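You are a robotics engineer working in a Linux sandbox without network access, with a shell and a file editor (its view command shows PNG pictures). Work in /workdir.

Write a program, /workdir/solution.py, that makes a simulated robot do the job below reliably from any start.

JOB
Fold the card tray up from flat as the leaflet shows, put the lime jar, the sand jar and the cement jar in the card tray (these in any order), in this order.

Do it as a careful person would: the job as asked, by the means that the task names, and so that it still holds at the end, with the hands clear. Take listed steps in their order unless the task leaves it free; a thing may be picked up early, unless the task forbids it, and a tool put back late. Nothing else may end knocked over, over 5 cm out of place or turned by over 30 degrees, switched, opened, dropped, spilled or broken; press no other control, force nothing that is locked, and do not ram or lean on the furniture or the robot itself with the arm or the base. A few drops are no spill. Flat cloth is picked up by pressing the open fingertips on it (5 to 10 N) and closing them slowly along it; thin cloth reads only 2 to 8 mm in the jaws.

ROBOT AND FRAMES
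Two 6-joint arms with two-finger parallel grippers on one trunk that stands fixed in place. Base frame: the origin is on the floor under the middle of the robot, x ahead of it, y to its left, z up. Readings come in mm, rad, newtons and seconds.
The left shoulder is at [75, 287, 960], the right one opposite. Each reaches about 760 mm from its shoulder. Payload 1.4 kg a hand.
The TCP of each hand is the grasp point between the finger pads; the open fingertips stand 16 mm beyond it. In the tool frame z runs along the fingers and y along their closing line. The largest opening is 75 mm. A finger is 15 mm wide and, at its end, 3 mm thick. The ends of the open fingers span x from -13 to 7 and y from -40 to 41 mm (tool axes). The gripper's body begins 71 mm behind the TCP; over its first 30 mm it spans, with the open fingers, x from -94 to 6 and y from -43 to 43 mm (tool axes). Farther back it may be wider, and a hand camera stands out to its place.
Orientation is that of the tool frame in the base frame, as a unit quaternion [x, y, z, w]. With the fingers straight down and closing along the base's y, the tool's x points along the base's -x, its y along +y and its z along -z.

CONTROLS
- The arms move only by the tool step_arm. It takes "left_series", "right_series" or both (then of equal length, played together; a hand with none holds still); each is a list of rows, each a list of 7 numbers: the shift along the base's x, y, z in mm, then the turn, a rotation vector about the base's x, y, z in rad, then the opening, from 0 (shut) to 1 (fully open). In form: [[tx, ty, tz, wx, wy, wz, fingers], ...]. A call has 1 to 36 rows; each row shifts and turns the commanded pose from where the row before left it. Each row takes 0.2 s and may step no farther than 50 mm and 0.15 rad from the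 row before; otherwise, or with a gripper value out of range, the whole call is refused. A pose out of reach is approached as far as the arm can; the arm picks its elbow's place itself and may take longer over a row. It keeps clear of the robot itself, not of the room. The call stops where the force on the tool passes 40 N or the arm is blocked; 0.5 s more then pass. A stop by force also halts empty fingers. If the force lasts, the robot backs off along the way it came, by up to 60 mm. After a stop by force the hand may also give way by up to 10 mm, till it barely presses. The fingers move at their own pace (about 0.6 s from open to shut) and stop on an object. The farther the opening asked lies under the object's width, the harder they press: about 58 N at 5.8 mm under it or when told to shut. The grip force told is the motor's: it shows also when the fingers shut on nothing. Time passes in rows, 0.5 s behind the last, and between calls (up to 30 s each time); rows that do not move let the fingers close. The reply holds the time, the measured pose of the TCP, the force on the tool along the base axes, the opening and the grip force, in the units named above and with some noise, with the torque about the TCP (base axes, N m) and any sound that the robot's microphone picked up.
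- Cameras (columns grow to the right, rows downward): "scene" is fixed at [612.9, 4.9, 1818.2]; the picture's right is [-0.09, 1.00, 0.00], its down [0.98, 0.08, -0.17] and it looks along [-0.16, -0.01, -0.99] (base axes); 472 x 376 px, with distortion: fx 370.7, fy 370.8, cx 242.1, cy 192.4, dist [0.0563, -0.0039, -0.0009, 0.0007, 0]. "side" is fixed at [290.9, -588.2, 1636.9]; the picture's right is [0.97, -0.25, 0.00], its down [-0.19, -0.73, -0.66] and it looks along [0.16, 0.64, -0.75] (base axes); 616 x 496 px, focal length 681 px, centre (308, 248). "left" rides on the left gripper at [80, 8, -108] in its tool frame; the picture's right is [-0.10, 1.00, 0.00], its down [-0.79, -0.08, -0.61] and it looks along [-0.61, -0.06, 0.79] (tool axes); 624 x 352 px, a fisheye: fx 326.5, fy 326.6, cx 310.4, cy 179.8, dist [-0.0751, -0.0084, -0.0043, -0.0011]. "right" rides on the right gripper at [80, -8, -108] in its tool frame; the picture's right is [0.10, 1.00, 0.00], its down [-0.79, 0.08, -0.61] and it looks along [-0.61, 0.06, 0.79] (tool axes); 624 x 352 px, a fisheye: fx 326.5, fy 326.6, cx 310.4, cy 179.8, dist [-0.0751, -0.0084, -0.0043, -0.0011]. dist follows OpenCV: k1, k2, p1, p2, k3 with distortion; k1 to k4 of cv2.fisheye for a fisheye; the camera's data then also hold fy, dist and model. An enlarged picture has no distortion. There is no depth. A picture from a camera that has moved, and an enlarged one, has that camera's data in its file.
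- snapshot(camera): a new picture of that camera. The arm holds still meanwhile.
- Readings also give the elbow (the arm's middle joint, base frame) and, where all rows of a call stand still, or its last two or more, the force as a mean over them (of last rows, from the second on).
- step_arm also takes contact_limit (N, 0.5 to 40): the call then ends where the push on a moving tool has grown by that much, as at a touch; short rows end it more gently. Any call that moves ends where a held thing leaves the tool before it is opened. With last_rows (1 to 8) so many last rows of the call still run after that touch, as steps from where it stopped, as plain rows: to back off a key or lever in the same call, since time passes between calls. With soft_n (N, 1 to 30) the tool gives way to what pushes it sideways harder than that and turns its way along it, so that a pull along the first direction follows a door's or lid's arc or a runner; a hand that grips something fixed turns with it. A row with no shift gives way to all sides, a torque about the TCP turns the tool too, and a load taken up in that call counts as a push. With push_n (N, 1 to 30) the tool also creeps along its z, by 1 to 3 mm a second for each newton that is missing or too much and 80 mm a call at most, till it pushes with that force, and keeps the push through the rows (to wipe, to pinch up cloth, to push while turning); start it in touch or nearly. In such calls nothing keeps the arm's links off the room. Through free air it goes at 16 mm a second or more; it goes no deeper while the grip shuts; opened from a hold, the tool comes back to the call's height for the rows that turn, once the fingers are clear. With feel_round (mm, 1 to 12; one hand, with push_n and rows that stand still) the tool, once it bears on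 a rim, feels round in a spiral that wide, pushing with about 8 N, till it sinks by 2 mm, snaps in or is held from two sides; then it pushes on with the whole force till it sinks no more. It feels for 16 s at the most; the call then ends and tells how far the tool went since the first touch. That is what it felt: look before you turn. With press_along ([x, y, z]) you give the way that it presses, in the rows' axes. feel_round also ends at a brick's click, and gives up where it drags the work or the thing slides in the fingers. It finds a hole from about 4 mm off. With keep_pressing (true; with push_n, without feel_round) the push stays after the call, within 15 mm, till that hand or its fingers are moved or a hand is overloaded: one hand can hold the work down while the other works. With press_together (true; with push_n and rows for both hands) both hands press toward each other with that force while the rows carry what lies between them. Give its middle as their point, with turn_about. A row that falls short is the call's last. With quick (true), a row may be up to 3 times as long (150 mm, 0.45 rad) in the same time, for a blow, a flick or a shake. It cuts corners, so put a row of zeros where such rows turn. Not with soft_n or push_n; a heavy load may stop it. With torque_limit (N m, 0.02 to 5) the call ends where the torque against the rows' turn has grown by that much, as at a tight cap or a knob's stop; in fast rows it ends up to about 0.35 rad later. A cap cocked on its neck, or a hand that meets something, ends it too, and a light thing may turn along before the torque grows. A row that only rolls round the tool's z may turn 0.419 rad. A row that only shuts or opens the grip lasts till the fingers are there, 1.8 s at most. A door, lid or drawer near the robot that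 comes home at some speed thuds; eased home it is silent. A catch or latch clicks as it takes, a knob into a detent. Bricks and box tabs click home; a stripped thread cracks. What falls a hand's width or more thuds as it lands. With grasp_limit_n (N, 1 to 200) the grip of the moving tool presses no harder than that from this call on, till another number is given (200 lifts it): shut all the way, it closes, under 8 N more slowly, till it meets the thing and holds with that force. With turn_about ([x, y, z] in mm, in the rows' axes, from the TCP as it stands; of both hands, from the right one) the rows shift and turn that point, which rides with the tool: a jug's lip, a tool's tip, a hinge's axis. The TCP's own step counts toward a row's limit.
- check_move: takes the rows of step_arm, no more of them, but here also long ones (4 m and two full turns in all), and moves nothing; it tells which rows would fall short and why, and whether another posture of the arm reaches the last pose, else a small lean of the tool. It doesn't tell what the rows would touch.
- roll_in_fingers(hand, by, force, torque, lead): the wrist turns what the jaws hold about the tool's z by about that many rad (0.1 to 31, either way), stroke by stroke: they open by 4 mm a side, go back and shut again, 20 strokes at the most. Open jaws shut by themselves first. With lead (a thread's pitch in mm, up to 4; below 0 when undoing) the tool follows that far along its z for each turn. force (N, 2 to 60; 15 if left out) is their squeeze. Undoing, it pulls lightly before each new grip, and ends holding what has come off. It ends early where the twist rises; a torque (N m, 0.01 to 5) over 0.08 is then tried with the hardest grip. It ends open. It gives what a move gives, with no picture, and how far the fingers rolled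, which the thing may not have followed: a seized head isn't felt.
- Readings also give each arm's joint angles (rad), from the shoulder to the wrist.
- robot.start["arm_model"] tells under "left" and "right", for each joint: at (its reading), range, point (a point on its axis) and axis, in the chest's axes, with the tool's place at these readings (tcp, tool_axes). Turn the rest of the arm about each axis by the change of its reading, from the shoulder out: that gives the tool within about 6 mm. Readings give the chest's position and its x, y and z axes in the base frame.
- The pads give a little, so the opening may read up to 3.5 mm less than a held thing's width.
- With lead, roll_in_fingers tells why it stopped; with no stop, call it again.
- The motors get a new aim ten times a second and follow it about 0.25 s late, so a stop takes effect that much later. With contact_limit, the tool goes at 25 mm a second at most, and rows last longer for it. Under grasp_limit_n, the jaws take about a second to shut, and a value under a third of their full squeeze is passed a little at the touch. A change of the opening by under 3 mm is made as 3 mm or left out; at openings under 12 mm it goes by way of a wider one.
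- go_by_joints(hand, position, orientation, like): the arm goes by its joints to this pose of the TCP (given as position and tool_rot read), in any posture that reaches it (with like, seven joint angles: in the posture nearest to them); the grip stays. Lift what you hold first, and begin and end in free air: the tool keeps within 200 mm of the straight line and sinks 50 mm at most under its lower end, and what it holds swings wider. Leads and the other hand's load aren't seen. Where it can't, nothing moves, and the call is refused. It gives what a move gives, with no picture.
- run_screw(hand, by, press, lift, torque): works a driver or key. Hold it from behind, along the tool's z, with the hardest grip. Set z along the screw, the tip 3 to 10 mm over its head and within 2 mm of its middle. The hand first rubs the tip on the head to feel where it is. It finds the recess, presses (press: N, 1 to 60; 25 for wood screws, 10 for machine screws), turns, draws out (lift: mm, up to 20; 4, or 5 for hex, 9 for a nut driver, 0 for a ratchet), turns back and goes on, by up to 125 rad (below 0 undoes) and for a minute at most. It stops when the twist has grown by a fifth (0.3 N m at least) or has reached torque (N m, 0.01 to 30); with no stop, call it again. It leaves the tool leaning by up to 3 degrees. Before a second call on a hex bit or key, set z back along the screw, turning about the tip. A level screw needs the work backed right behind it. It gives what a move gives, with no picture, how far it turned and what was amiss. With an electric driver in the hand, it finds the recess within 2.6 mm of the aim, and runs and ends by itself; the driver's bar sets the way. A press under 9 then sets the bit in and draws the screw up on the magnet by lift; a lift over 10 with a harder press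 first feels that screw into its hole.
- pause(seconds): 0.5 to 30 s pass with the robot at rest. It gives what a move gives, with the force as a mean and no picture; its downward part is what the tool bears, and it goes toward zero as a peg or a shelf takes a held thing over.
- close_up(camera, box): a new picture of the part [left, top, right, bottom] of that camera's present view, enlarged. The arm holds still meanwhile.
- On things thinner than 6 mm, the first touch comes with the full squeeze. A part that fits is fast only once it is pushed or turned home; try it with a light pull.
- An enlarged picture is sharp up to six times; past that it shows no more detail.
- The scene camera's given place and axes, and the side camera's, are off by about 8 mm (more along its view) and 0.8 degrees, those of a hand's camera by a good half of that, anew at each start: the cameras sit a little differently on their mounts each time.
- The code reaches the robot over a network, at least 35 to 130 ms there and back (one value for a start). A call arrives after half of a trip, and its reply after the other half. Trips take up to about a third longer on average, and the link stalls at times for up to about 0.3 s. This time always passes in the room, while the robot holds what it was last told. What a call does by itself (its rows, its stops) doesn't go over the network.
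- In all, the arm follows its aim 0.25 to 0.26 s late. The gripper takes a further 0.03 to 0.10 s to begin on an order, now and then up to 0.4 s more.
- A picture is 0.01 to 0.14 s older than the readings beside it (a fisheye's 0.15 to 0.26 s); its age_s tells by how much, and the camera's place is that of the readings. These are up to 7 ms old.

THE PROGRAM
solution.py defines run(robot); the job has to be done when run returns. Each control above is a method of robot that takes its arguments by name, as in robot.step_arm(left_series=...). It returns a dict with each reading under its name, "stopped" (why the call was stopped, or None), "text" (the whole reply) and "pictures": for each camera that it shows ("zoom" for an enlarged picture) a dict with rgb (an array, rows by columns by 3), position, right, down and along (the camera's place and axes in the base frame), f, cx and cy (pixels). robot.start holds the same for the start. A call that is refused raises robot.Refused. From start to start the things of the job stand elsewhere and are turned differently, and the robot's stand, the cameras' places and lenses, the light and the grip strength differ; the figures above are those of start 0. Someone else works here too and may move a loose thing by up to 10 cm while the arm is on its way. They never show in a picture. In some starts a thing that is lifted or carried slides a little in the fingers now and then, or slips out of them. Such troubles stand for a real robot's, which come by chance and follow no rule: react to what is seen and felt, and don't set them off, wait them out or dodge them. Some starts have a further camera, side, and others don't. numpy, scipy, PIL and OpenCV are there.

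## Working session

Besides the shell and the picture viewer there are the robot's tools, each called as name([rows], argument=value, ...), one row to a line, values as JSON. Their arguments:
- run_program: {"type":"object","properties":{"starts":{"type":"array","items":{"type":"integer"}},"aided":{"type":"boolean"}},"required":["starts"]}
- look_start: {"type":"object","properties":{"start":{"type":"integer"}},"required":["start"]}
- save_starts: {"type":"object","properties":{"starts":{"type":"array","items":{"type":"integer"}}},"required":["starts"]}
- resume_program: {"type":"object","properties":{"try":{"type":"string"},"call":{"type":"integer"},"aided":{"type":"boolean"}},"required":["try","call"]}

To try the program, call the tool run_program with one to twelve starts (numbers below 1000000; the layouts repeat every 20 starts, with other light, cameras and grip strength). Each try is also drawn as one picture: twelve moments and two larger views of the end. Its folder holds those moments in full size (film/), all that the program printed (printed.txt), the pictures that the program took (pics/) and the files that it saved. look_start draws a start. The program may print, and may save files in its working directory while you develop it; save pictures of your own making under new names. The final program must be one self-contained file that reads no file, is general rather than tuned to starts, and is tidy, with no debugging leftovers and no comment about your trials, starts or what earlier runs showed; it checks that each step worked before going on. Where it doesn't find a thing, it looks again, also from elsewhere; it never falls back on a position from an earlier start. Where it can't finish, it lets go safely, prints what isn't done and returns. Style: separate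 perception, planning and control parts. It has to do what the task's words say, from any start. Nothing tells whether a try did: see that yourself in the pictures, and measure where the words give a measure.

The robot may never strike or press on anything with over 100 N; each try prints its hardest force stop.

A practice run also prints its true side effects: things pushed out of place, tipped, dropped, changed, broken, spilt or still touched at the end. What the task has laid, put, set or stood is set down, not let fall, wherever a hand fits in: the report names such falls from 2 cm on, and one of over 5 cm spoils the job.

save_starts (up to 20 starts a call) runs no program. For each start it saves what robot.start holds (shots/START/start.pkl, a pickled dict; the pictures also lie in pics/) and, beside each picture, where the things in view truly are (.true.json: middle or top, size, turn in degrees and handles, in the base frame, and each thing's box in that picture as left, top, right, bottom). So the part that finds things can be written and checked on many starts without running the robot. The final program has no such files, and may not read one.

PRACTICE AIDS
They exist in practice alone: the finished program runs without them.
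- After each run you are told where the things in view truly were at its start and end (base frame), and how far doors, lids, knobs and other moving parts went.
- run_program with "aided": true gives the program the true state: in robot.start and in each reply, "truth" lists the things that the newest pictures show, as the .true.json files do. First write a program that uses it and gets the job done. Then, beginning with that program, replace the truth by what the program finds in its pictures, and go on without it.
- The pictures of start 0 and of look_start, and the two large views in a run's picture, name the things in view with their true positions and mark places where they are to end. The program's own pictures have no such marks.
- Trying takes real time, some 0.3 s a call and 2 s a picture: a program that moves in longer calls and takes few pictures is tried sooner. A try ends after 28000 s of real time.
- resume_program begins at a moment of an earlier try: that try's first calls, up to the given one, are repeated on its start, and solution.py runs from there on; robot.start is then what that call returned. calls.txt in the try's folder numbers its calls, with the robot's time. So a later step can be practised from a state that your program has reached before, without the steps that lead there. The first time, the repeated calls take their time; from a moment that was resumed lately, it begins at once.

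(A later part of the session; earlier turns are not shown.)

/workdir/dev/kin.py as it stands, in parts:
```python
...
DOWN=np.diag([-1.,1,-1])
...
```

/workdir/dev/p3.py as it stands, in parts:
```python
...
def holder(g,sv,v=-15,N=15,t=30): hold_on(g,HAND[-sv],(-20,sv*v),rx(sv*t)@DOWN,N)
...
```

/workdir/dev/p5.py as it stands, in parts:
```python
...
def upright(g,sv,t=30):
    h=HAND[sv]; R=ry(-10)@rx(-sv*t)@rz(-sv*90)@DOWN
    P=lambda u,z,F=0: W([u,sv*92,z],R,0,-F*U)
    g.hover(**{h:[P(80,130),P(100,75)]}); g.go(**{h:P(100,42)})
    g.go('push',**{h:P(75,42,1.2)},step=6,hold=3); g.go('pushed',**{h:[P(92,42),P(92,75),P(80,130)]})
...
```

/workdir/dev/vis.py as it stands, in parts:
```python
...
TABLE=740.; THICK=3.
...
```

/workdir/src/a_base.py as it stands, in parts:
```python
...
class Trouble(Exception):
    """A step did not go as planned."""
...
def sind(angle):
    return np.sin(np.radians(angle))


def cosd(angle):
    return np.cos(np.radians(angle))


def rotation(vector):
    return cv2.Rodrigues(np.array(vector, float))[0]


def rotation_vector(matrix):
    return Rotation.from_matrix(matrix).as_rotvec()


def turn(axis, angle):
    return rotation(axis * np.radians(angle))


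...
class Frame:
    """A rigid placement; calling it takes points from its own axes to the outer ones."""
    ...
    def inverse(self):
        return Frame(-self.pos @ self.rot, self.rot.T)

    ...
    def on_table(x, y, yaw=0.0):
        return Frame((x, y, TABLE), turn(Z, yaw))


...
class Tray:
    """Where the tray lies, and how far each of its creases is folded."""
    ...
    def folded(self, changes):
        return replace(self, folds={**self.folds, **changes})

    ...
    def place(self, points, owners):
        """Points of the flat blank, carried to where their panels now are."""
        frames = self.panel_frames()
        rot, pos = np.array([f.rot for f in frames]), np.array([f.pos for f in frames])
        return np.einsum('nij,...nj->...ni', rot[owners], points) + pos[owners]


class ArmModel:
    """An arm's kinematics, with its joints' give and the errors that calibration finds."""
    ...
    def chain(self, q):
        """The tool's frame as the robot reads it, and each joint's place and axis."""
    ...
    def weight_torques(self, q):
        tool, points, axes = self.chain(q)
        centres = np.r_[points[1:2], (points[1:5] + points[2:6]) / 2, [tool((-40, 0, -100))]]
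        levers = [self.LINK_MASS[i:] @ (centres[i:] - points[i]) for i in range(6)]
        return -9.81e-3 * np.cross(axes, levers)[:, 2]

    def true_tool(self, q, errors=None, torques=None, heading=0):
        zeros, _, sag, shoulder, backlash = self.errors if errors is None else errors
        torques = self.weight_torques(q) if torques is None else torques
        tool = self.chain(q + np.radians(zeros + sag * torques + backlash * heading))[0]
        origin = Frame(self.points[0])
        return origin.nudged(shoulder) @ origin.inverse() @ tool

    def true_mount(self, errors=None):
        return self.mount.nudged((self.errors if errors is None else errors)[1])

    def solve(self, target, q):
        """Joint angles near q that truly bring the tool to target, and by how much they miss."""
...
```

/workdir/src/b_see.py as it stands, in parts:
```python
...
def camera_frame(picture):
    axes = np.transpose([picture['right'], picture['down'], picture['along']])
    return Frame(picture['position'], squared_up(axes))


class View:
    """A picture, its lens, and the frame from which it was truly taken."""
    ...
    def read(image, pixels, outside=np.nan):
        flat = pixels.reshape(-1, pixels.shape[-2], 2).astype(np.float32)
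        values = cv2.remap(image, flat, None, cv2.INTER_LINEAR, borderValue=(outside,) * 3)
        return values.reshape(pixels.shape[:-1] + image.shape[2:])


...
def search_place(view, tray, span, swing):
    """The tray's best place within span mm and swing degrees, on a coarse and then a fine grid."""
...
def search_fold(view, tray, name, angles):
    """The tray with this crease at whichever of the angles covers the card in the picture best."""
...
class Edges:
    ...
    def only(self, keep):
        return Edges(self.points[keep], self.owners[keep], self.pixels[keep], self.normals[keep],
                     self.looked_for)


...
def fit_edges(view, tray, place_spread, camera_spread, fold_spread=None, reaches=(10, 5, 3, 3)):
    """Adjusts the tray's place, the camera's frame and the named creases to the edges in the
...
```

```bash
cd /workdir/src; cat > c_see2.py <<'EOF'
def find_tray(view, tray, span, creases):
    """The tray within span mm of where it was last, or None. creases names those that may have
    changed, each with the angles to try."""
    camera_spread = (0, 0, 1.5, 0.2, 0.2, 0)
    tray = search_place(view, tray, span, swing=span / 8)
    for name, angles in creases.items():
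        tray = search_fold(view, tray, name, angles)
    fold_spread = {name: 4.0 for name in {**tray.folds, **creases}}
    tray, edges = fit_edges(view, tray, (10, 10, 3), camera_spread, fold_spread)
    return tray if len(edges.points) >= max(25, 0.6 * edges.looked_for) else None


def find_fingertips(views, model):
    """The open fingertips in the hand's camera: their places on the tool and their pixels.
    They are the only dark thing there that stays put in all the views."""
    steady = np.median([view.rgb.max(-1) for view in views], 0).astype(np.float32)
    tips, zoom = np.array([[6, -39.3, 15.5], [6, 39.3, 15.5]]), 8
    pixels = []
    for expected in views[0].pixels(tips, model.mount):
        left, top = expected.astype(int) - 40
        patch = cv2.resize(steady[top:top + 90, left:left + 80], None, fx=zoom, fy=zoom,
                           interpolation=cv2.INTER_CUBIC)
        dark = (patch < np.percentile(patch, (8, 65)).mean()).astype(np.uint8)
        _, labels, stats, _ = cv2.connectedComponentsWithStats(dark)
        rows, columns = np.nonzero(labels == 1 + stats[1:, cv2.CC_STAT_AREA].argmax())
        middle = columns[rows < rows.min() + 2.5 * zoom].mean() + 0.5
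        pixels.append((left + middle / zoom - 0.5, top + rows.min() / zoom - 0.5))
    plausible = norm(np.array(pixels) - views[0].pixels(tips, model.mount), axis=1) < 25
    return tips[plausible], np.array(pixels)[plausible]


@dataclass
class Sighting:
    """The flat blank's edges as a hand's camera saw them at these joint angles."""
    view: View
    edges: Edges
    q: np.ndarray
    heading: np.ndarray


def fit_arm(model, tray, sightings, fingertips=None):
    """Sets the model's errors so that it explains the sightings; gives the misfit in pixels."""
    torques = [model.weight_torques(seen.q) for seen in sightings]
    points = [tray.place(seen.edges.points, seen.edges.owners) for seen in sightings]

    def errors_of(scaled):
        return model.USUAL_ERRORS + scaled.reshape(5, 6) * model.ERROR_SPREAD

    def misfits(errors):
        mount = model.true_mount(errors)
        for seen, torque, placed in zip(sightings, torques, points):
            frame = model.true_tool(seen.q, errors, torque, seen.heading) @ mount
            yield ((seen.view.pixels(placed, frame) - seen.edges.pixels) * seen.edges.normals).sum(1)

    def residuals(scaled):
        errors = errors_of(scaled)
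        parts = [0.4 * misfit for misfit in misfits(errors)] + [scaled]
        if fingertips is not None:
            placed = sightings[0].view.pixels(fingertips[0], model.true_mount(errors))
            parts.append((placed - fingertips[1]).ravel() / 0.15)
        return np.concatenate(parts)

    start = ((model.errors - model.USUAL_ERRORS) / model.ERROR_SPREAD).ravel()
    model.errors = errors_of(least_squares(residuals, start, method='lm', ftol=1e-4).x)
    return np.array([np.sqrt(np.mean(misfit ** 2)) for misfit in misfits(model.errors)])


def from_above(view, image, xs, ys, height):
    """The image as a map of the level plane at this height over the table; rows run along x."""
    grid = np.stack(np.meshgrid(xs, ys, [TABLE + height], indexing='ij'), -1)[:, :, 0]
    return view.read(image, view.pixels(grid))


LID_COLOURS = {'lime': ((1, -1, 0), 0.13), 'sand': ((0, 1, -1), 0.145), 'cement': ((0, -1, 1), 0.075)}


def find_jar(view, name, near, span):
    """Where the jar with this lid stands upright within span mm of near, or None."""
    weights, threshold = LID_COLOURS[name]
    colour = (view.rgb @ np.float32(weights)) / (view.rgb.sum(-1) + 10)
    xs, ys = (np.arange(middle - span, middle + span) for middle in near)
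    level = DISH_FLOOR + JAR_HEIGHT - LID_HEIGHT / 2
    mask = (from_above(view, colour, xs, ys, level) > threshold).astype(np.uint8)
    mask = cv2.morphologyEx(mask, cv2.MORPH_OPEN, np.ones((3, 3), np.uint8))
    mask = cv2.morphologyEx(mask, cv2.MORPH_CLOSE, np.ones((17, 17), np.uint8))
    outlines = cv2.findContours(mask, cv2.RETR_EXTERNAL, cv2.CHAIN_APPROX_SIMPLE)[0]
    for outline in sorted(outlines, key=cv2.contourArea, reverse=True):
        hull = cv2.convexHull(outline)
        sides = cv2.minAreaRect(hull)[1]
        if 1.7 * JAR_RADIUS < min(sides) and max(sides) < 2.9 * JAR_RADIUS:
            moments = cv2.moments(hull)
            return np.array([xs[0] + moments['m01'] / moments['m00'],
                             ys[0] + moments['m10'] / moments['m00']])
    return None


def find_clutter(view, tray, jars):
    """The points behind the flat blank, apart from the jars' dish, where the table is not bare."""
    xs, ys = np.arange(tray.x, 640, 2.0), np.arange(-150, 560, 2.0)
    grey = np.log(cv2.GaussianBlur(from_above(view, view.grey, xs, ys, 0), (0, 0), 1.2) + 5)
    slope = np.hypot(*np.gradient(grey))
    rows, columns = np.nonzero(slope > 0.015)
    points = np.c_[xs[rows], ys[columns]]
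    on_blank = np.abs(tray.frame.inverse()(np.c_[points, np.zeros(len(points))])[:, :2])
    apart = (on_blank > (WALL_HINGE + WALL_HEIGHT + 14, FLAP_END + 14)).any(1)
    for jar in jars:
        apart &= norm(points - jar, axis=1) > 95
    return points[apart]


EOF
cat > d_plan.py <<'EOF'
# ======================================================================================
# Planning (aims are in the tray's frame unless said otherwise)
# ======================================================================================

NOTHING = np.zeros(3)
FULLY_OPEN = 75.0
HAND_AT = {1: 'left', -1: 'right'}
HAND_CORNERS = np.array([(-94, -65, -71), (-94, 65, -71), (6, -65, -71), (6, 65, -71),
                         (102, 0, -108), (-44, 0, -240)])
TRUNK_FRONT = 165.0


@dataclass(frozen=True)
class Aim:
    """Where the fingertips are to be and what they are to bear down with. finger picks the tip
    on the tool's +y or -y side, or 0 for their middle. grip, if given, is the opening to ask
    for while the jaws are expected to stand at width."""
    tip: np.ndarray
    rot: np.ndarray
    width: float = 0.0
    force: np.ndarray = field(default_factory=NOTHING.copy)
    moment: np.ndarray = field(default_factory=NOTHING.copy)
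    finger: int = 0
    grip: float = None

    @property
    def offset(self):
        return np.array([-1, self.finger * self.width / 2, 16])

    @property
    def tool(self):
        return Frame(self.tip - self.rot @ self.offset, self.rot)

    def but(self, **changes):
        return replace(self, **changes)

    def shifted(self, shift):
        return self.but(tip=self.tip + shift)

    def for_finger(self, finger):
        return self.shifted(self.rot[:, 1] * (finger - self.finger) * self.width / 2).but(finger=finger)

    def placed(self, frame):
        return self.but(tip=frame(self.tip), rot=frame.rot @ self.rot,
                        force=frame.rot @ self.force, moment=frame.rot @ self.moment)

    def way_to(self, goal, step, turn_step):
        """Evenly spaced aims from this one to goal."""
        here = self.for_finger(goal.finger)
        twist = rotation_vector(goal.rot @ here.rot.T)
        count = int(np.ceil(max(1, norm(goal.tip - here.tip) / step, norm(twist) / turn_step,
                                norm(goal.force - here.force) / 2.5,
                                abs(goal.finger * (goal.width - here.width)) / 8) - 1e-6))
        return [goal.but(rot=rotation(twist * share) @ here.rot,
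                         **{name: getattr(here, name) * (1 - share) + getattr(goal, name) * share
                            for name in ('tip', 'width', 'force', 'moment')})
                for share in np.arange(1, count + 1) / count]


def posture_for(model, aims, frame, q):
    """The joint angles at the last of these aims, or None if the arm can't take one of them."""
    for aim in aims:
        tool = aim.placed(frame).tool
        q, miss = model.solve(tool, q)
        room = np.minimum(q - model.low, model.high - q).min()
        if miss > 1 or room < 0.03 or tool(HAND_CORNERS)[:, 0].min() < TRUNK_FRONT:
            return None
    return q


def park_aim(sv):
    """Out of the scene camera's way, in the base frame."""
    return Aim(np.array([270, 470 if sv > 0 else -420, 985.0]), DOWN, FULLY_OPEN)


def across(sv, tilt, lean=0.0):
    """Jaws that close across the tray, for the hand at end sv: tilted out over that end, with
    its camera outside, and leaning toward the robot."""
    return turn(V, -lean) @ turn(U, -sv * tilt) @ turn(Z, -sv * 90) @ DOWN


def calibration_aims(model, sv, tray, q, count=12):
    """Varied postures from which this hand's camera sees the flat blank."""
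    choices = []
    for roll, lean, tilt, distance, v in product((-80, -40, 0, 40, 80), (-25, -5, 15), (-5, 15, 35),
                                                 (220, 310), (-20 * sv, 90 * sv)):
        rot = turn(U, -sv * tilt) @ turn(V, lean) @ turn(Z, roll) @ DOWN
        tip = v * V - rot @ (np.array([-0.42, 0, 0.9]) * distance + model.mount.pos - 16 * Z)
        aim = Aim(tip, rot, FULLY_OPEN)
        extent = np.r_[[tip], aim.tool(HAND_CORNERS)]
        looks_down = (rot @ model.mount.rot)[2, 2] < -0.5
        if looks_down and extent[:, 2].min() > 100 and extent[:, 0].max() < 170:
            posture = posture_for(model, [aim], tray.frame, q)
            if posture is not None:
                choices.append((aim, posture))
    if len(choices) < 6:
        raise Trouble('the blank is out of sight of the hand')
    picked = [min(choices, key=lambda choice: norm(choice[1] - q))]
    for _ in range(min(count, len(choices)) - 1):
        picked.append(max(choices, key=lambda choice: min(norm(choice[1] - p) for _, p in picked)))
    tour = []
    while picked:
        aim, q = picked.pop(int(np.argmin([norm(posture - q) for _, posture in picked])))
        tour.append(aim)
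    return tour


@dataclass
class Bench:
    """What bounds the tray's place on the table."""
    nearest_x: float
    clutter: np.ndarray
    jars: dict

    def spot(self, x, y, jar_gap):
        """The free place nearest to (x, y), with the tray's middle jar_gap left of the jars."""
        x = max(x, self.nearest_x)
        y = max([y] + [jar[1] + jar_gap for jar in self.jars.values() if abs(jar[0] - x) < 160])
        in_line = np.sort(self.clutter[np.abs(self.clutter[:, 1] - y) < FLAP_END, 0])
        if len(in_line) > 30:
            x = min(x, in_line[30] - WALL_HINGE - 22)
        return x, y


def look_aim(sv, u=0.0):
    """A hand over its own end of the tray, with the whole tray before its camera."""
    return Aim(np.array([u, sv * 190, 135.0]), across(sv, 10), FULLY_OPEN)


class Pry:
    """Lifting a long wall off the table: one fingertip pins its crease, the other one closes
    on its edge, and the hand tilts inward about the first."""
    OPEN, LANDING, CREASE, START_TILT, PRESS = 70.0, 59.0, 67.0, -4.0, 19.0

    def __init__(self, su, angle):
        self.su, self.angle = su, angle
        self.span = WALL_HEIGHT * cosd(angle) + CARD / 2 * sind(angle) - 3

    def aim(self, u, tilt=START_TILT, width=OPEN, press=0.0, drag=0.0, height=0.0):
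        rot = turn(V, -self.su * tilt) @ across(1, 0)
        return Aim(np.array([self.su * u, 0, CARD + height]), rot, width,
                   np.array([-self.su * drag, 0, -press]), finger=-int(np.sign(rot[0, 1] * self.su)))

    def hover(self, height):
        return self.aim(self.LANDING, height=height)

    def land(self):
        return [self.hover(4)] + [self.aim(self.LANDING, press=press) for press in (2, self.PRESS)]

    def clamp(self):
        width = self.span - (2.5 if self.angle < 5 else 5)
        return [self.aim(self.LANDING + creep, width=w, press=self.PRESS)
                for w, creep in zip(np.linspace(self.OPEN, width, 6)[1:], (0, 1, 3, 5, 8))]

    def lift(self):
        """A flat wall would slip out of jaws that follow it, so they only squeeze a raised one."""
        top, grip = (30, None) if self.angle < 5 else (38, 0.0)
        return [self.aim(self.CREASE, tilt, self.clamp()[-1].width,
                         np.interp(tilt, (20, 30, 40), (22, 15, 11)),
                         np.interp(tilt, (20, 40), (2, 0))).but(grip=grip)
                for tilt in np.r_[self.START_TILT, 2:top:5, top]]

    def let_go(self):
        return [self.lift()[-1].but(width=self.OPEN, force=-5 * Z, grip=None),
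                self.aim(self.CREASE, -3, press=3)]

    def gather(self):
        """From about 30 degrees on, shutting the jaws is enough to stand the wall up."""
        return [self.aim(self.LANDING + 3, width=width, press=self.PRESS)
                for width in np.arange(self.OPEN - 4, self.span + 5, -4)]


def wall_grip(su, height, tilt=0.0, press=0.0, moment=0.0, v=0.0, rot=across(1, 0)):
    """Shut jaws on a long wall at this height up it, folding it inward by tilt from upright.
    They press down enough that the moment doesn't tip the tray."""
    fold = turn(V, -su * tilt)
    tip = np.array([su * WALL_HINGE, v, CARD / 2]) + fold @ (height * Z)
    return Aim(tip, fold @ rot, 0.0, -(press + moment / (2e-3 * WALL_HINGE)) * Z, -su * moment * V)


def overfold_aims(su, height, top):
    """Card keeps only about two thirds of a fold, so a wall is folded far past upright."""
    return [wall_grip(su, height, tilt, 3, moment)
            for tilt, moment in ((0, 0.3), (top / 2, 0.65), (top - 18, 0.9), (top, 0.9))]


def hold_aim(sv, tilt=0.0, press=14.0):
    """The hand that holds the front wall, at its far part, while end sv is made up."""
    return wall_grip(-1, 7.5, tilt, press, v=-sv * 80, rot=across(-sv, 15))


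def ear_aims(su, sv, wall_angle, top=156):
    """Shut fingers sweep an ear round its crease, and back out: (above, sweep, retreat)."""
    def aim(angle, height=32.0, push=1.0):
        radius = np.interp(angle, (50, 90), (48, 42))
        flank = np.interp(angle, (70, 110), (9.5, -9.5))
        u = WALL_HINGE + 45 * cosd(wall_angle) - radius * sind(angle) + flank
        v = EAR_HINGE + radius * cosd(angle) + 14
        return Aim(np.array([su * u, sv * v, height]), across(sv, 30, 3), 0.0,
                   -push * np.array([su * cosd(angle), sv * sind(angle), 0]))

    return ([aim(-35, 110, 0), aim(-35, 70, 0)],
            [aim(-35, push=0)] + [aim(angle) for angle in np.linspace(-15, top, 12)],
            [aim(top - 25, push=0), aim(top - 50, push=0), aim(top - 75, 37, 0), aim(top - 75, 90, 0)])


def along(sv, finger, v, z, tilt, width, inward=0.0, up=0.0, u=-4.0):
    """Jaws that close along the tray at end sv; finger is 1 for the outer tip, -1 for the inner."""
    rot = turn(U, -sv * tilt) @ turn(V, -18) @ DOWN
    return Aim(np.array([u, sv * v, z]), rot, width, np.array([0, -sv * inward, up]), finger=finger * sv)


def scoop_aims(sv):
    """The outer finger goes under the lifted end flap: (above, under)."""
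    def aim(v, z, tilt):
        return along(sv, 1, v, z, tilt, FULLY_OPEN, u=-25)

    return [aim(244, 100, 22), aim(244, 28, 22)], [aim(242, 11, 22), aim(215, 11, 28), aim(215, 14, 28)]


def raise_aims(sv):
    """It swings the flap up and creases the wall top, on a wide arc: (arc, retreat)."""
    arc = ((208, 37, 27, 75, 1.0, 0.8, -25), (191, 63, 25, 75, 1.2, 0.7, -20),
           (167, 82, 25, 75, 1.4, 0.5, -15), (140, 90, 25, 75, 1.6, 0, -10),
           (115, 90, 25, 75, 1.8, 0, -8), (95, 87, 25, 60, 2.2, -1, -8), (78, 80, 25, 50, 2, -3, -8))
    retreat = ((100, 95, 25, 60), (135, 100, 25, 75), (180, 105, 25, 75), (190, 150, 25, 75))
    return [along(sv, 1, *row) for row in arc], [along(sv, 1, *row, u=-8) for row in retreat]


def upright_aims(sv):
    """Shut fingers push the back wall upright from behind: (above, push, retreat)."""
    def aim(u, z, push=0.0):
        return Aim(np.array([u, sv * 92, z]), across(sv, 35, 8), 0.0, -push * U)

    return ([aim(80, 130), aim(100, 78)], [aim(100, 42), aim(75, 42, 1.2)],
            [aim(92, 42), aim(92, 78), aim(80, 130)])


def roll_aims(sv):
    """The inner finger rolls the flap over the ears and down the inside: (above, roll)."""
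    roll = ((150, 90, 25, 56, 1, 0), (125, 92, 25, 56, 1.5, 0), (97, 90, 25, 56, 2.2, -1.2),
            (76, 82, 22, 56, 2.2, -3.5), (71, 62, 12, 52, 1, -5), (72, 44, 4, 44, 0, -4),
            (76, 28, 0, 37, -1, -3), (85, 18, 0, 28, -1, -2), (95, 15, 0, 17, 0, -1))
    return ([along(sv, -1, 185, 140, 25, 56), along(sv, -1, 180, 92, 25, 56)],
            [along(sv, -1, *row) for row in roll])


def jar_aim(place, floor, roll, tilt, back=0.0, width=0.0):
    """The right hand on a jar's lid, or back mm short of it, in the frame that place is in."""
    rot = turn(Z, roll) @ turn(V, -tilt) @ DOWN
    middle = np.array([*place, floor + JAR_HEIGHT - LID_HEIGHT / 2 - 4])
    return Aim(middle + rot[:, 2] * (12 - back), rot, width)


def jar_grasp(model, q, place, others, tray, slot):
    """The roll and tilt of a grasp that clears the other jars and can reach into the slot."""
    def clears(roll):
        offsets = [turn(Z, -roll)[:2, :2] @ (other - place) for other in others]
        return all(norm(np.maximum(0, (abs(a - 8) - 26, abs(abs(b) - 38) - 7))) > JAR_RADIUS + 4
                   for a, b in offsets)

    table = Frame.on_table(0, 0)
    for tilt, roll in product((15, 0, 28, 38), (45, 90, 0, 68, 22, -25, -50, -80)):
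        take = [jar_aim(place, DISH_FLOOR, roll, tilt, back) for back in (70, 0)]
        put = [jar_aim((0, slot), CARD, 90, tilt).shifted(rise * Z) for rise in (85, 0)]
        if (clears(roll) and posture_for(model, take + [take[1].shifted(85 * Z)], table, q) is not None
                and posture_for(model, put, tray.frame, q) is not None):
            return roll, tilt
    raise Trouble('no grasp reaches this jar')


EOF
cat > e_ctl.py <<'EOF'
# ======================================================================================
# Control: the arms and the cameras
# ======================================================================================

BASE = Frame()
NO_GRIP_LIMIT = 200


class Link:
    """Calls to the robot, and the newest of its readings."""

    def __init__(self, robot):
        self.robot, self.readings, self.clicks = robot, dict(robot.start), 0

    def call(self, control, **arguments):
        try:
            reply = getattr(self.robot, control)(**arguments)
        except self.robot.Refused as refusal:
            raise Trouble(f'{control} was refused: {refusal}') from refusal
        self.readings.update(reply)
        heard = [line for line in reply['text'].splitlines() if line.startswith('heard')]
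        self.clicks += sum(line.count('click') for line in heard)
        return reply


class Arm:
    """Moves one hand through aims. The joints are soft, so a force is made by commanding the
    pose that lies as far beyond the aim as the joints give under that force."""

    def __init__(self, link, sv):
        self.link, self.sv, self.name = link, sv, HAND_AT[sv]
        self.model = ArmModel(link.robot.start, self.name)
        self.forget_command()

    @property
    def joints(self):
        return np.array(self.link.readings[self.name + '_joint angles'])[self.model.JOINTS]

    @property
    def width(self):
        return self.link.readings[self.name + '_width']

    @property
    def grip_force(self):
        return self.link.readings[self.name + '_finger_force']

    @property
    def tool(self):
        return self.model.true_tool(self.joints - self.model.FLEX * self.torques)

    @property
    def lag(self):
        return norm(self.tool.pos - self.aim.tool.pos)

    def forget_command(self):
        """Takes the hand to be commanded to where it is, as after a stop."""
        self.q, self.heading, self.torques = self.joints, np.zeros(6), np.zeros(6)
        self.command = self.model.chain(self.q)[0]
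        self.aim = Aim(self.tool((-1, 0, 16)), self.tool.rot, self.width)

    def can_reach(self, frame, aims):
        return posture_for(self.model, aims, frame, self.q) is not None

    def move(self, frame, aims, step=35.0, turn_step=0.13, hold=0, **options):
        model, rows = self.model, []
        aim, command, q, heading = self.aim, self.command, self.q, self.heading
        for goal in aims:
            for aim in aim.way_to(goal.placed(frame), step, turn_step):
                last_q, (q, miss) = q, model.solve(aim.tool, q)
                if miss > 20:
                    raise Trouble(f'the {self.name} arm does not reach that far')
                heading = np.clip(heading + (q - last_q) / np.radians(0.2), -1, 1)
                tool, points, axes = model.chain(q)
                torques = np.cross(axes, tool(aim.offset) - points) @ aim.force / 1000 + axes @ aim.moment
                give = torques / model.STIFFNESS + model.FLEX * torques + model.STICKING * heading
                last, command = command, model.chain(q + give)[0]
                shift, twist = command.pos - last.pos, rotation_vector(command.rot @ last.rot.T)
                parts = int(np.ceil(max(1e-9, norm(shift) / 49, norm(twist) / 0.149)))
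                opening = np.clip((aim.width if aim.grip is None else aim.grip) / FULLY_OPEN, 0, 1)
                rows += [[*map(float, (*shift / parts, *twist / parts, opening))]] * parts
        rows += [[0.0] * 6 + rows[-1][6:]] * hold
        self.aim, self.command, self.q, self.heading, self.torques = aim, command, q, heading, torques
        self.play(rows, **options)

    def play(self, rows, **options):
        for first in range(0, len(rows), 36):
            reply = self.link.call('step_arm', **{self.name + '_series': rows[first:first + 36]}, **options)
            if reply['stopped'] or 'out of reach' in reply['text']:
                self.forget_command()
                raise Trouble(reply['stopped'] or f'the {self.name} arm fell short')

    def hover(self, frame, aims, hold=1, **options):
        """Moves through free air, and lets the next move make up for the sag at its end."""
        self.move(frame, aims, hold=hold, **options)
        self.command = self.model.chain(self.joints + self.model.STICKING * self.heading)[0]

    def set_jaws(self, width, rows=3, **options):
        self.aim = self.aim.for_finger(0).but(width=width, grip=None)
        self.play([[0.0] * 6 + [width / FULLY_OPEN]] * rows, **options)

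    def withdraw(self):
        """Opens and goes straight up from wherever it is, whatever it was pressing with."""
        opening = min(1.0, max(self.width + 20, 40) / FULLY_OPEN)
        for rise in [0.0] + [10.0] * 8:
            if rise and self.tool((0, 0, 16))[2] > TABLE + 100:
                break
            try:
                self.play([[0, 0, rise, 0, 0, 0, opening]] * 4, grasp_limit_n=NO_GRIP_LIMIT)
            except Trouble:
                continue
        self.forget_command()

    def park(self):
        self.hover(BASE, [self.aim.shifted(max(0, TABLE + 130 - self.aim.tip[2]) * Z), park_aim(self.sv)],
                   step=45)


class Cameras:
    def __init__(self, link):
        self.link, self.correction = link, Frame()
        self.scene = View(link.robot.start['pictures']['scene'])

    def in_hand(self, arm):
        picture = self.link.call('snapshot', camera=arm.name)['pictures'][arm.name]
        return View(picture, arm.tool @ arm.model.true_mount())

    def overhead(self, x=None, y=None, span=None):
        """The scene camera's whole view, or a close-up of span mm round (x, y)."""
        if span is None:
            picture = self.link.call('snapshot', camera='scene')['pictures']['scene']
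        else:
            ring = [(x + span * cosd(a), y + span * sind(a), TABLE + 30) for a in range(0, 360, 30)]
            pixels = np.clip(self.scene.pixels(ring), 0, self.scene.grey.shape[::-1])
            box = [int(edge) for edge in (*pixels.min(0), *pixels.max(0))]
            picture = self.link.call('close_up', camera='scene', box=box)['pictures']['zoom']
        return View(picture, self.correction @ camera_frame(picture))


EOF
```

```text
(no output)
```

```bash
cd /workdir/src; cat > f_job.py <<'EOF'
# ======================================================================================
# Control: the job
# ======================================================================================

WALL_ANGLES, EAR_ANGLES, FLAP_ANGLES = range(0, 100, 5), range(-20, 100, 8), range(0, 95, 8)
SLOTS = (56, 0, -56)


class Job:
    def __init__(self, robot):
        self.link = Link(robot)
        self.arms = {sv: Arm(self.link, sv) for sv in HAND_AT}
        self.left, self.right = self.arms[1], self.arms[-1]
        self.cameras = Cameras(self.link)
        self.tray = self.bench = None
        self.holder = self.held_frame = None
        self.closed_ends = set()

    def steps(self):
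        return [('find the blank', self.find_blank),
                ('calibrate the left arm', self.calibrate, self.left),
                ('calibrate the right arm', self.calibrate, self.right),
                ('survey the table', self.survey),
                ('fold up the back wall', self.fold_wall, 1),
                ('fold up the front wall', self.fold_wall, -1),
                ('make up the right end', self.make_end, -1),
                ('make up the left end', self.make_end, 1),
                ('put the jars in the tray', self.fill)]

    def attempt(self, title, step, *arguments, tries=4):
        for number in range(tries):
            try:
                if number:
                    self.start_afresh()
                step(*arguments)
                return True
            except Trouble as trouble:
                print(f'{title}: {trouble}')
                self.let_go()
        return False

    def let_go(self):
        """Frees both hands, the one that holds the tray last."""
        for arm in sorted(self.arms.values(), key=lambda arm: arm is self.holder):
            arm.withdraw()
        self.holder = None

    def start_afresh(self):
        self.park()
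        if self.tray:
            self.look_from_overhead({name: range(-20, 100, 8) for name in self.tray.folds})

    def park(self):
        for arm in self.arms.values():
            if norm(arm.aim.tip - park_aim(arm.sv).tip) > 1:
                arm.park()

    # ---- looking

    def find_blank(self):
        """Finds the blank, and from its known outline how the scene camera truly sits."""
        self.park()
        tray = search_place(self.cameras.overhead(), Tray(380, 150), span=240, swing=30)
        view = self.cameras.overhead(tray.x, tray.y, 290)
        given = view.frame
        tray, edges = fit_edges(view, tray, (20, 20, 5), (8, 8, 12, 0.8, 0.8, 0.8), reaches=(10, 5, 3, 3))
        if len(edges.points) < max(100, 0.6 * edges.looked_for):
            raise Trouble('the blank is not seen')
        self.tray, self.cameras.correction = tray, view.frame @ given.inverse()

    def look_from_overhead(self, creases):
        seen = find_tray(self.cameras.overhead(self.tray.x, self.tray.y, 350), self.tray, 160, creases)
        if seen is None:
            raise Trouble('the scene camera does not see the tray')
        self.tray = seen

    def look(self, arm, aim, creases):
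        """Finds the tray with this hand's camera, and follows it if it has been moved."""
        for _ in range(3):
            arm.hover(self.tray.frame, [aim])
            last, seen = self.tray, find_tray(self.cameras.in_hand(arm), self.tray, 112, creases)
            if seen is None:
                raise Trouble(f'the {arm.name} camera does not see the tray')
            self.tray = seen
            if norm(seen.frame.pos - last.frame.pos) < 20:
                return
        raise Trouble('the tray does not lie still')

    def calibrate(self, arm):
        """Finds the arm's errors from its camera's views of the flat blank."""
        tray, model, views, sightings = self.tray, arm.model, [], []
        for aim in calibration_aims(model, arm.sv, tray, arm.q):
            try:
                arm.hover(tray.frame, [aim], hold=2)
            except Trouble:
                continue
            view = self.cameras.in_hand(arm)
            views.append(view)
            view.frame = tray.frame @ search_place(view, tray, 64, 6).frame.inverse() @ view.frame
            _, edges = fit_edges(view, tray, (0, 0, 0), (20, 20, 20, 4, 4, 4), reaches=(20, 12, 6, 3, 3))
            if len(edges.points) >= max(50, 0.7 * edges.looked_for):
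                sightings.append(Sighting(view, edges.only(slice(0, None, 3)), arm.joints, arm.heading))
                if len(sightings) in (2, 5):
                    fit_arm(model, tray, sightings)
        arm.park()
        self.look_from_overhead({})
        if len(sightings) < 6 or norm(self.tray.frame.pos - tray.frame.pos) > 2:
            model.errors = model.USUAL_ERRORS.copy()
            raise Trouble('too few views of the blank lying still')
        fingertips = find_fingertips(views, model)
        misfits = fit_arm(model, tray, sightings, fingertips)
        if misfits.max() > 2.5:
            del sightings[misfits.argmax()]
            if fit_arm(model, tray, sightings, fingertips).max() > 3.5:
                raise Trouble('the views of the blank do not agree')
        if arm is self.left:
            self.centre_on(model)
        arm.forget_command()

    def centre_on(self, model):
        """An arm knows its shoulder's place better than the scene camera knows its own."""
        shift = -model.errors[3, :3] * (1, 1, 0)
        model.errors[3, :3] += shift
        self.cameras.correction = Frame(shift) @ self.cameras.correction
        self.tray = replace(self.tray, x=self.tray.x + shift[0], y=self.tray.y + shift[1])

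    def find_jars(self):
        """Where the jars stand, by the scene camera; the arms are to be parked."""
        whole, jars = self.cameras.overhead(), {}
        for name in LID_COLOURS:
            place = find_jar(whole, name, (430, -30), 370)
            if place is not None:
                jars[name] = place
        return jars

    def survey(self):
        self.park()
        self.look_from_overhead({})
        jars = self.find_jars()
        if len(jars) < len(LID_COLOURS):
            raise Trouble('not all the jars are seen')
        clutter = find_clutter(self.cameras.overhead(), self.tray, jars.values())
        self.bench = Bench(self.tray.x - WALL_HEIGHT, clutter, jars)

    # ---- holding and moving the tray

    def take_wall(self, arm, su, grip):
        """Comes down over a raised long wall and shuts on it."""
        frame, sag = self.tray.frame, su * 24 * cosd(self.tray.fold('wall', su)) * U
        closing = [grip.but(width=62 * share, force=NOTHING, moment=NOTHING).shifted(sag * share)
                   for share in np.linspace(1, 0, 7)]
        above = closing[0].shifted((75 - grip.tip[2]) * Z)
        arm.hover(frame, [above.shifted(35 * Z), above], grasp_limit_n=NO_GRIP_LIMIT)
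        arm.move(frame, [closing[0].shifted(18 * Z)])
        arm.move(frame, closing, step=6, hold=3)
        self.holder, self.held_frame = arm, frame
        if not 1.2 < arm.width < 6:
            raise Trouble('the wall is not between the fingers')
        self.tray = self.tray.folded({('wall', su): 90.0})

    def carry(self, x, y):
        """The holding hand slides the tray to (x, y) and squares it."""
        grip = self.holder.aim.placed(self.held_frame.inverse()).but(force=NOTHING, moment=NOTHING)
        self.holder.move(self.held_frame, [grip.shifted(Z)])
        self.tray = replace(self.tray, x=x, y=y, yaw=0.0)
        self.held_frame = self.tray.frame
        self.holder.move(self.held_frame, [grip.shifted(Z), grip], step=12, turn_step=0.04)

    def release(self):
        arm, self.holder = self.holder, None
        arm.move(BASE, [arm.aim.but(force=NOTHING, moment=NOTHING)])
        arm.set_jaws(50)
        arm.move(BASE, [arm.aim.shifted(100 * Z)])

    def slide_nearer(self, x):
        """Drags the flat blank toward the robot under both fingertips."""
        def aim(height, press=0.0):
            return Aim(np.array([-20, 0, CARD + height]), across(1, 0), 60.0, -press * Z)

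        arm = self.left
        self.look(arm, aim(100), {})
        arm.hover(self.tray.frame, [aim(22), aim(14)])
        arm.move(self.tray.frame, [aim(4), aim(0, 8)], step=5)
        self.tray = replace(self.tray, x=x)
        arm.move(self.tray.frame, [aim(0, 8).but(force=-8 * Z - 2.4 * U), aim(0), aim(12)], step=6)

    # ---- the long walls

    def fold_wall(self, su):
        arm, wall, height = self.left, ('wall', su), 24
        x, y = self.bench.spot(400, self.tray.y, jar_gap=305)
        if su > 0 and self.tray.x > x + 15 and self.tray.fold(*wall) < 5:
            self.slide_nearer(x)
        self.raise_wall(su)
        self.take_wall(arm, su, wall_grip(su, height))
        self.carry(x, y)
        for top in range(64 if su > 0 else 44, 30, -2):
            if arm.can_reach(self.held_frame, overfold_aims(su, height, top)):
                break
        arm.move(self.held_frame, overfold_aims(su, height, top), turn_step=0.05, hold=12)
        arm.move(self.held_frame, [wall_grip(su, height, top - 25, 3, 0.4), wall_grip(su, height, 0, 1)],
                 turn_step=0.08)
        self.release()
        self.tray = self.tray.folded({wall: 80.0, ('ear', su, 1): -5.0, ('ear', su, -1): -5.0})
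        self.look(arm, look_aim(1), {wall: WALL_ANGLES})
        if self.tray.fold(*wall) < (78 if su > 0 else 62):
            raise Trouble('the wall springs back too far')

    def raise_wall(self, su):
        """Works a long wall up, a little more with each go, till it can be taken from above."""
        arm = self.left
        for _ in range(12):
            self.look(arm, Pry(su, 0).hover(110), {('wall', su): WALL_ANGLES})
            frame, pry = self.tray.frame, Pry(su, self.tray.fold('wall', su))
            if pry.angle > 48:
                return
            arm.hover(frame, [pry.hover(22), pry.hover(14)], grasp_limit_n=NO_GRIP_LIMIT)
            try:
                arm.move(frame, pry.land(), step=5)
                if pry.angle > 28:
                    self.gather_wall(frame, pry)
                else:
                    self.pry_wall(frame, pry)
            except Trouble as trouble:
                print(f'raising a wall: {trouble}')
                arm.withdraw()
        raise Trouble('the wall does not come up')

    def pry_wall(self, frame, pry):
        arm = self.left
        arm.move(frame, pry.clamp(), hold=2, grasp_limit_n=16)
        if arm.grip_force > 5:
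            arm.move(frame, pry.lift(), turn_step=0.04, hold=10, grasp_limit_n=15)
            arm.move(frame, pry.let_go()[:1], hold=1, grasp_limit_n=NO_GRIP_LIMIT)
            self.tray = self.tray.folded({('wall', pry.su): pry.angle + 13})
        arm.move(frame, pry.let_go()[1:], grasp_limit_n=NO_GRIP_LIMIT)
        pinned_at = frame.inverse()(arm.tool(arm.aim.offset))
        arm.move(frame, [pry.aim(abs(pinned_at[0]), height=9)])

    def gather_wall(self, frame, pry):
        arm, su = self.left, pry.su
        arm.move(frame, pry.gather())
        arm.play([[0.0] * 7] * 3, grasp_limit_n=30)
        arm.aim = arm.aim.but(width=0.0)
        if not 1.2 < arm.width < 8:
            raise Trouble('the wall slipped from the fingers')
        arm.move(frame, [wall_grip(su, 2, -4, 6), wall_grip(su, 2, 26, 4, 0.6)], turn_step=0.06, hold=5,
                 grasp_limit_n=30)
        loose = wall_grip(su, 2, -8, 3)
        arm.move(frame, [loose], turn_step=0.08)
        loose = loose.but(width=56.0, force=NOTHING).shifted(su * 14 * U + 4 * Z)
        arm.move(frame, [loose], step=5, hold=1, grasp_limit_n=NO_GRIP_LIMIT)
        arm.move(frame, [loose.shifted(70 * Z)])
        self.tray = self.tray.folded({('wall', su): 60.0})

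    # ---- the ends

    def hold_front_wall(self, sv):
        arm = self.arms[-sv]
        if self.holder is not arm:
            self.look(arm, look_aim(-sv), {})
            self.take_wall(arm, -1, hold_aim(sv))

    def make_end(self, sv):
        worker = self.arms[sv]
        x, y = self.bench.spot(350, 130, 332) if sv < 0 else self.bench.spot(390, 60, 200)
        if norm((self.tray.x - x, self.tray.y - y)) > 20:
            self.hold_front_wall(-1)
            self.carry(x, y)
        if self.holder is worker:
            self.release()
            worker.park()
        self.hold_front_wall(sv)
        slack = 0 if self.closed_ends else -6
        self.holder.move(self.held_frame, [hold_aim(sv, slack)])
        self.tray = self.tray.folded({('wall', -1): 90.0 + slack})
        self.look(worker, look_aim(sv), {('ear', su, sv): EAR_ANGLES for su in (1, -1)})
        if self.tray.fold('outer', sv) < 25:
            for su in (1, -1):
                self.fold_ear(su, sv)
            self.raise_flap(sv, slack)
        self.holder.move(self.held_frame, [hold_aim(sv).but(moment=0.1 * V * bool(slack))])
        if not self.closed_ends:
            self.stroke(worker, *upright_aims(sv), step=6, hold=3)
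        self.tray = self.tray.folded({('wall', 1): 87.0, ('wall', -1): 90.0})
        self.roll_flap(sv)
        self.closed_ends.add(sv)
        worker.park()

    def stroke(self, arm, above, work, retreat, **options):
        """One pass of the working hand; the card hardly holds it back unless something jams."""
        arm.hover(self.tray.frame, above)
        arm.move(self.tray.frame, work, **options)
        lag = arm.lag
        arm.move(self.tray.frame, retreat, step=18)
        return lag

    def fold_ear(self, su, sv):
        worker, ear = self.arms[sv], ('ear', su, sv)
        for _ in range(3):
            if self.tray.fold(*ear) > 62:
                return
            self.stroke(worker, *ear_aims(su, sv, self.tray.fold('wall', su)), step=8, hold=8)
            self.tray = self.tray.folded({ear: 78.0})
            self.look(worker, look_aim(sv), {ear: EAR_ANGLES})
        if self.tray.fold(*ear) <= 62:
            raise Trouble('an ear does not stay in')

    def raise_flap(self, sv, slack):
        """The holding hand lifts the tray, so that the other one gets a finger under the flap."""
        worker, frame, loose = self.arms[sv], self.tray.frame, hold_aim(sv, slack, press=0)
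        above, under = scoop_aims(sv)
        self.holder.move(self.held_frame, [loose, loose.shifted(34 * Z)], step=6)
        worker.hover(frame, above)
        worker.move(frame, under, step=4, hold=1)
        self.holder.move(self.held_frame, [loose, hold_aim(sv, slack)], step=6)
        arc, retreat = raise_aims(sv)
        worker.move(frame, arc[:3], step=3)
        worker.move(frame, arc[3:], step=5, hold=5)
        worker.move(frame, retreat, step=15)
        self.tray = self.tray.folded({('outer', sv): 45.0, ('top', sv): 18.0, ('inner', sv): 1.0,
                                      ('ear', 1, sv): 83.0, ('ear', -1, sv): 83.0})
        self.look(worker, look_aim(sv).shifted(25 * Z), {('outer', sv): FLAP_ANGLES})
        if self.tray.fold('outer', sv) < 25:
            raise Trouble('the end flap did not come up')

    def roll_flap(self, sv):
        """Rolls the inner wall down, pinches the end flat and presses its top till the tabs click."""
        worker, frame, clicks = self.arms[sv], self.tray.frame, self.link.clicks
        above, roll = roll_aims(sv)
        worker.hover(frame, above)
        worker.move(frame, roll, step=6)
        worker.move(frame, [along(sv, 0, 105.5, 15, 0, 0.0)], hold=3)
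        thickness, middle = worker.width, abs(frame.inverse()(worker.tool((-1, 0, 16)))[1])
        worker.move(frame, [along(sv, 0, middle, 15, 0, 36.0)], hold=1)
        worker.move(frame, [along(sv, 0, middle, 85, 0, 36.0)])
        if not 5 < thickness < 12:
            raise Trouble('the inner wall did not come down')
        for inward in (2, 4, 0):
            if self.link.clicks > clicks:
                break
            top = along(sv, 0, middle - inward, 63, 0, 0.0)
            worker.hover(frame, [top.shifted(22 * Z), top.shifted(12 * Z)], hold=2)
            worker.move(frame, [top, top.but(force=-6 * Z)], step=4, hold=3)
            worker.move(frame, [top.shifted(22 * Z)])
        if self.link.clicks == clicks:
            raise Trouble('the tabs did not click')
        self.tray = self.tray.folded({('outer', sv): 90.0, ('top', sv): 81.0, ('inner', sv): 99.0,
                                      ('ear', 1, sv): 90.0, ('ear', -1, sv): 90.0})

    # ---- the jars

    def fill(self):
        if self.holder:
            self.release()
        for _ in range(len(LID_COLOURS) + 1):
            self.park()
            self.look_from_overhead({})
            jars = self.find_jars()
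            if len(jars) < len(LID_COLOURS):
                raise Trouble('not all the jars are seen standing')
            local = {name: self.tray.frame.inverse()((*place, TABLE))[:2] for name, place in jars.items()}
            outside = [name for name in jars if (np.abs(local[name]) > (50, 85)).any()]
            if not outside:
                return
            slot = next(v for v in SLOTS if all(norm(at - (0, v)) > 48 for at in local.values()))
            name = min(outside, key=lambda name: norm(local[name]))
            self.move_jar(name, jars, slot)
        raise Trouble('a jar is not in the tray')

    def move_jar(self, name, jars, slot):
        arm, table, place = self.right, Frame.on_table(0, 0), jars[name]
        others = [at for other, at in jars.items() if other != name]
        for _ in range(3):
            roll, tilt = jar_grasp(arm.model, arm.q, place, others, self.tray, slot)
            arm.hover(table, [jar_aim(place, DISH_FLOOR, roll, tilt, 70, 68.0)], grasp_limit_n=NO_GRIP_LIMIT)
            last, place = place, find_jar(self.cameras.in_hand(arm), name, place, 140)
            if place is None:
                raise Trouble(f'the hand does not see the {name} jar')
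            if norm(place - last) < 15:
                break
        grasp = jar_aim(place, DISH_FLOOR, roll, tilt)
        arm.move(table, [jar_aim(place, DISH_FLOOR, roll, tilt, back, 68.0) for back in (45, 0)], step=10)
        arm.move(table, [grasp.but(width=width) for width in (58, 50, 40, 0)], hold=2)
        if abs(arm.width - 2 * JAR_RADIUS) > 6:
            raise Trouble(f'the {name} jar is not between the fingers')
        put = jar_aim((0, slot), CARD, 90, tilt)
        arm.move(table, [grasp.shifted(85 * Z)], step=15)
        arm.hover(self.tray.frame, [put.shifted(85 * Z)], step=25)
        arm.move(self.tray.frame, [put.shifted(15 * Z)], step=15)
        arm.move(self.tray.frame, [put.shifted(-2 * Z)], step=4, hold=1)
        arm.set_jaws(64)
        arm.move(self.tray.frame, [put.but(width=64.0).shifted(70 * Z)], step=20)


def run(robot):
    job = Job(robot)
    steps = job.steps()
    for number, step in enumerate(steps):
        if not job.attempt(*step):
            print('Not done:', '; '.join(title for title, *_ in steps[number:]))
            return
    print('The tray is folded and holds the three jars.')
EOF
cat > z_hooks.py <<'EOF'


# ---------------- development hooks
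import pickle, glob, traceback, sys, time
DEV=dict(out=None,T={},seen=set(),gauge=None,job=None,n=0,looks=[],ck={},cheat=CHEAT)
SHORT={('wall',-1):('F','front wall'),('wall',1):('B','back wall')}
for _sv,_s in((-1,'right'),(1,'left')):
    for _su,_t in((-1,'front'),(1,'back')): SHORT['ear',_su,_sv]=(_s[0]+_t[0]+'e',f'{_s} {_t} ear')
    for _k,_t in(('outer','outer wall'),('top','wall top'),('inner','inner wall')): SHORT[_k,_sv]=(_s[0]+_k[0],f'{_s} {_t}')
def say(*a): __builtins__['print'](*a,file=DEV['out'],flush=True) if isinstance(__builtins__,dict) else __builtins__.print(*a,file=DEV['out'],flush=True)
def print(*a): say('##',DEV['n'],*[str(x)[:170] for x in a])
def true_folds(): return {k:DEV['T']['card tray '+n]['now'] for k,(s,n) in SHORT.items() if 'card tray '+n in DEV['T']}
def true_tray():
    t=DEV['T'].get('card tray')
    if not t: return None
    f=Frame.on_table(*t['centre'][:2],t['yaw']+90)
    if DEV['gauge']: f=DEV['gauge']@f
    return Tray(f.pos[0],f.pos[1],np.degrees(np.arctan2(f.rot[1,0],f.rot[0,0])),true_folds())
def fstr(f,mark=False): return ' '.join(f"{SHORT[k][0]}={f[k]:.0f}{'?' if mark and 'card tray '+SHORT[k][1] not in DEV['seen'] else ''}" for k in SHORT if abs(f.get(k,0))>=2.5)
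I=lambda x: str(np.round(x).astype(int).tolist()).replace(' ','')
_call=Link.call
def call(self,control,**k):
    r=_call(self,control,**k); DEV['n']+=1
    for t in r.get('truth',[]): DEV['T'][t['name']]=t
    DEV['seen']={t['name'] for t in r.get('truth',[])}
    for l in r['text'].split('\n'):
        if l.startswith('heard') or 'out of reach' in l: say('  !',DEV['n'],l[:200])
    if r['stopped']: say('  ! STOP',DEV['n'],r['stopped'][:110])
    if r.get('pictures'): DEV['pic']=list(r['pictures'].values())[-1]
    return r
Link.call=call
_play=Arm.play
def play(self,rows,**k):
    try: _play(self,rows,**k)
    finally:
        f=sys._getframe(1)
        while f.f_code.co_name in('move','hover','set_jaws','stroke','park'): f=f.f_back
        j=DEV['job']; fr=j.tray.frame if j.tray else BASE; inv=fr.inverse(); a=self.aim.placed(inv); m=inv(self.tool(self.aim.offset)); t=true_tray()
        if f.f_code.co_name not in('calibrate','look','withdraw'):
            say(' .',DEV['n'],f.f_code.co_name,self.name[0],I(m),'d'+I(m-a.tip),'F'+I(-inv.rot@self.link.readings[self.name+'_ft_force']),f'w{self.width:.1f}/{self.grip_force:.0f}',
                *(['| tray',I([*inv(t.frame.pos)[:2],t.yaw-j.tray.yaw,DEV['T']['card tray']['tilt']]),fstr(t.folds,True)] if t and j.tray else []))
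Arm.play=play
_find=find_tray
def find_tray(view,tray,span,creases):
    t=true_tray(); f0=view.frame; r=_find(view,tray,span,creases)
    DEV['looks'].append(dict(n=DEV['n'],pic=DEV['pic'],frame=(f0.pos,f0.rot),prior=vars(tray),span=span,creases=creases,true=vars(t) if t else None,seen=DEV['seen'],got=vars(r) if r else None))
    say('L',DEV['n'],'None' if r is None else f"{I([r.x,r.y,r.yaw])} {fstr(r.folds)}",*([] if not t else ['| err',np.round([r.x-t.x,r.y-t.y,r.yaw-t.yaw],1) if r else I([t.x,t.y,t.yaw]),fstr(t.folds,True)]))
    if DEV['cheat'] and t:
        r=r if r and np.hypot(r.x-t.x,r.y-t.y)<6 else t
        return r.folded({k:v for k,v in t.folds.items() if 'card tray '+SHORT[k][1] in DEV['seen']})
    return r
_fit=fit_arm
def fit_arm(model,tray,s,tips=None):
    r=_fit(model,tray,s,tips)
    if tips is not None: say('cal',len(s),np.round(r,1),'tips',len(tips[0]),'zero',np.round(model.errors[0],1),'mount',np.round(model.errors[1],1),'sh',np.round(model.errors[3],1))
    return r
_jar=find_jar
def find_jar(view,name,near,span):
    r=_jar(view,name,near,span); t=DEV['T'].get(name+' jar')
    if span<300 or r is None: say('J',DEV['n'],name,r if r is None else I(r),'' if not t or r is None or not DEV['gauge'] else np.round(r-DEV['gauge'](t['centre'])[:2],1))
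    return r
def run(robot):
    DEV['out']=open('out.txt','w'); np.set_printoptions(linewidth=200,suppress=True); first=0
    key=lambda r: np.r_[r['t'],r['left_position'],r['right_position']]
    if robot.start['t']>0:
        best=min(((np.abs(k-key(robot.start)).max(),b) for f in glob.glob('/workdir/runs/*/ck.pkl') for k,b in pickle.load(open(f,'rb')).values()),key=lambda x:x[0])
        say('resumed',best[0]); job,first,dev=unpack(best[1],robot); DEV.update(dev)
    else: job=Job(robot)
    DEV['job']=job
    for t in robot.start.get('truth',[]): DEV['T'][t['name']]=t
    try:
        for i,step in enumerate(job.steps()):
            if i<first: continue
            say('==',DEV['n'],step[0],'t',job.link.readings['t'])
            if i>=4: DEV['ck'][i]=(key(job.link.readings),pack(job,i))
            if i>=STOP_AT: break
            ok=job.attempt(*step,**TRIES)
            if i in(0,1) and 'card tray' in DEV['T']:
                DEV['gauge']=None; DEV['gauge']=job.tray.frame@true_tray().frame.inverse(); say('gauge',np.round(job.tray.frame.pos-DEV['T']['card tray']['centre'],1))
            if i==3 and ok: say('spots',*[I(job.bench.spot(*a)) for a in((400,job.tray.y,305),(350,130,332),(390,60,200))],{k:I(v) for k,v in job.bench.jars.items()})
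            if not ok: say('FAILED',step[0]); break
        else: say('DONE',DEV['n'],job.link.readings['t'])
    except Exception: say('CRASH',traceback.format_exc()[-900:])
    pickle.dump(DEV['looks'],open('looks.pkl','wb')); pickle.dump(DEV['ck'],open('ck.pkl','wb'))
def pack(job,i):
    import io
    class P(pickle.Pickler):
        def persistent_id(s,o): return 'robot' if o is job.link.robot else ('cls',o.__name__) if isinstance(o,type) and globals().get(o.__name__) is o and o.__module__==Job.__module__ else None
    b=io.BytesIO(); P(b).dump((job,i,{k:DEV[k] for k in('T','gauge','n')})); return b.getvalue()
def unpack(b,robot):
    import io
    class Q(pickle.Unpickler):
        def persistent_load(s,p): return robot if p=='robot' else globals()[p[1]]
    return Q(io.BytesIO(b)).load()
EOF
cat > mk.sh <<'EOF'
#!/bin/bash
# mk.sh final | mk.sh CHEAT STOP_AT TRIES
cd /workdir/src
if [ "$1" = final ]; then cat [a-f]_*.py > ../solution.py
else (cat [a-f]_*.py; echo "CHEAT=${1:-0}; STOP_AT=${2:-99}; TRIES=dict(tries=${3:-4})"; cat z_hooks.py) > ../solution.py; fi
python3 -m py_compile ../solution.py; python3 -m pyflakes ../solution.py 2>/dev/null | head
EOF
bash mk.sh 1 4 1
```

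```text
(no output)
```

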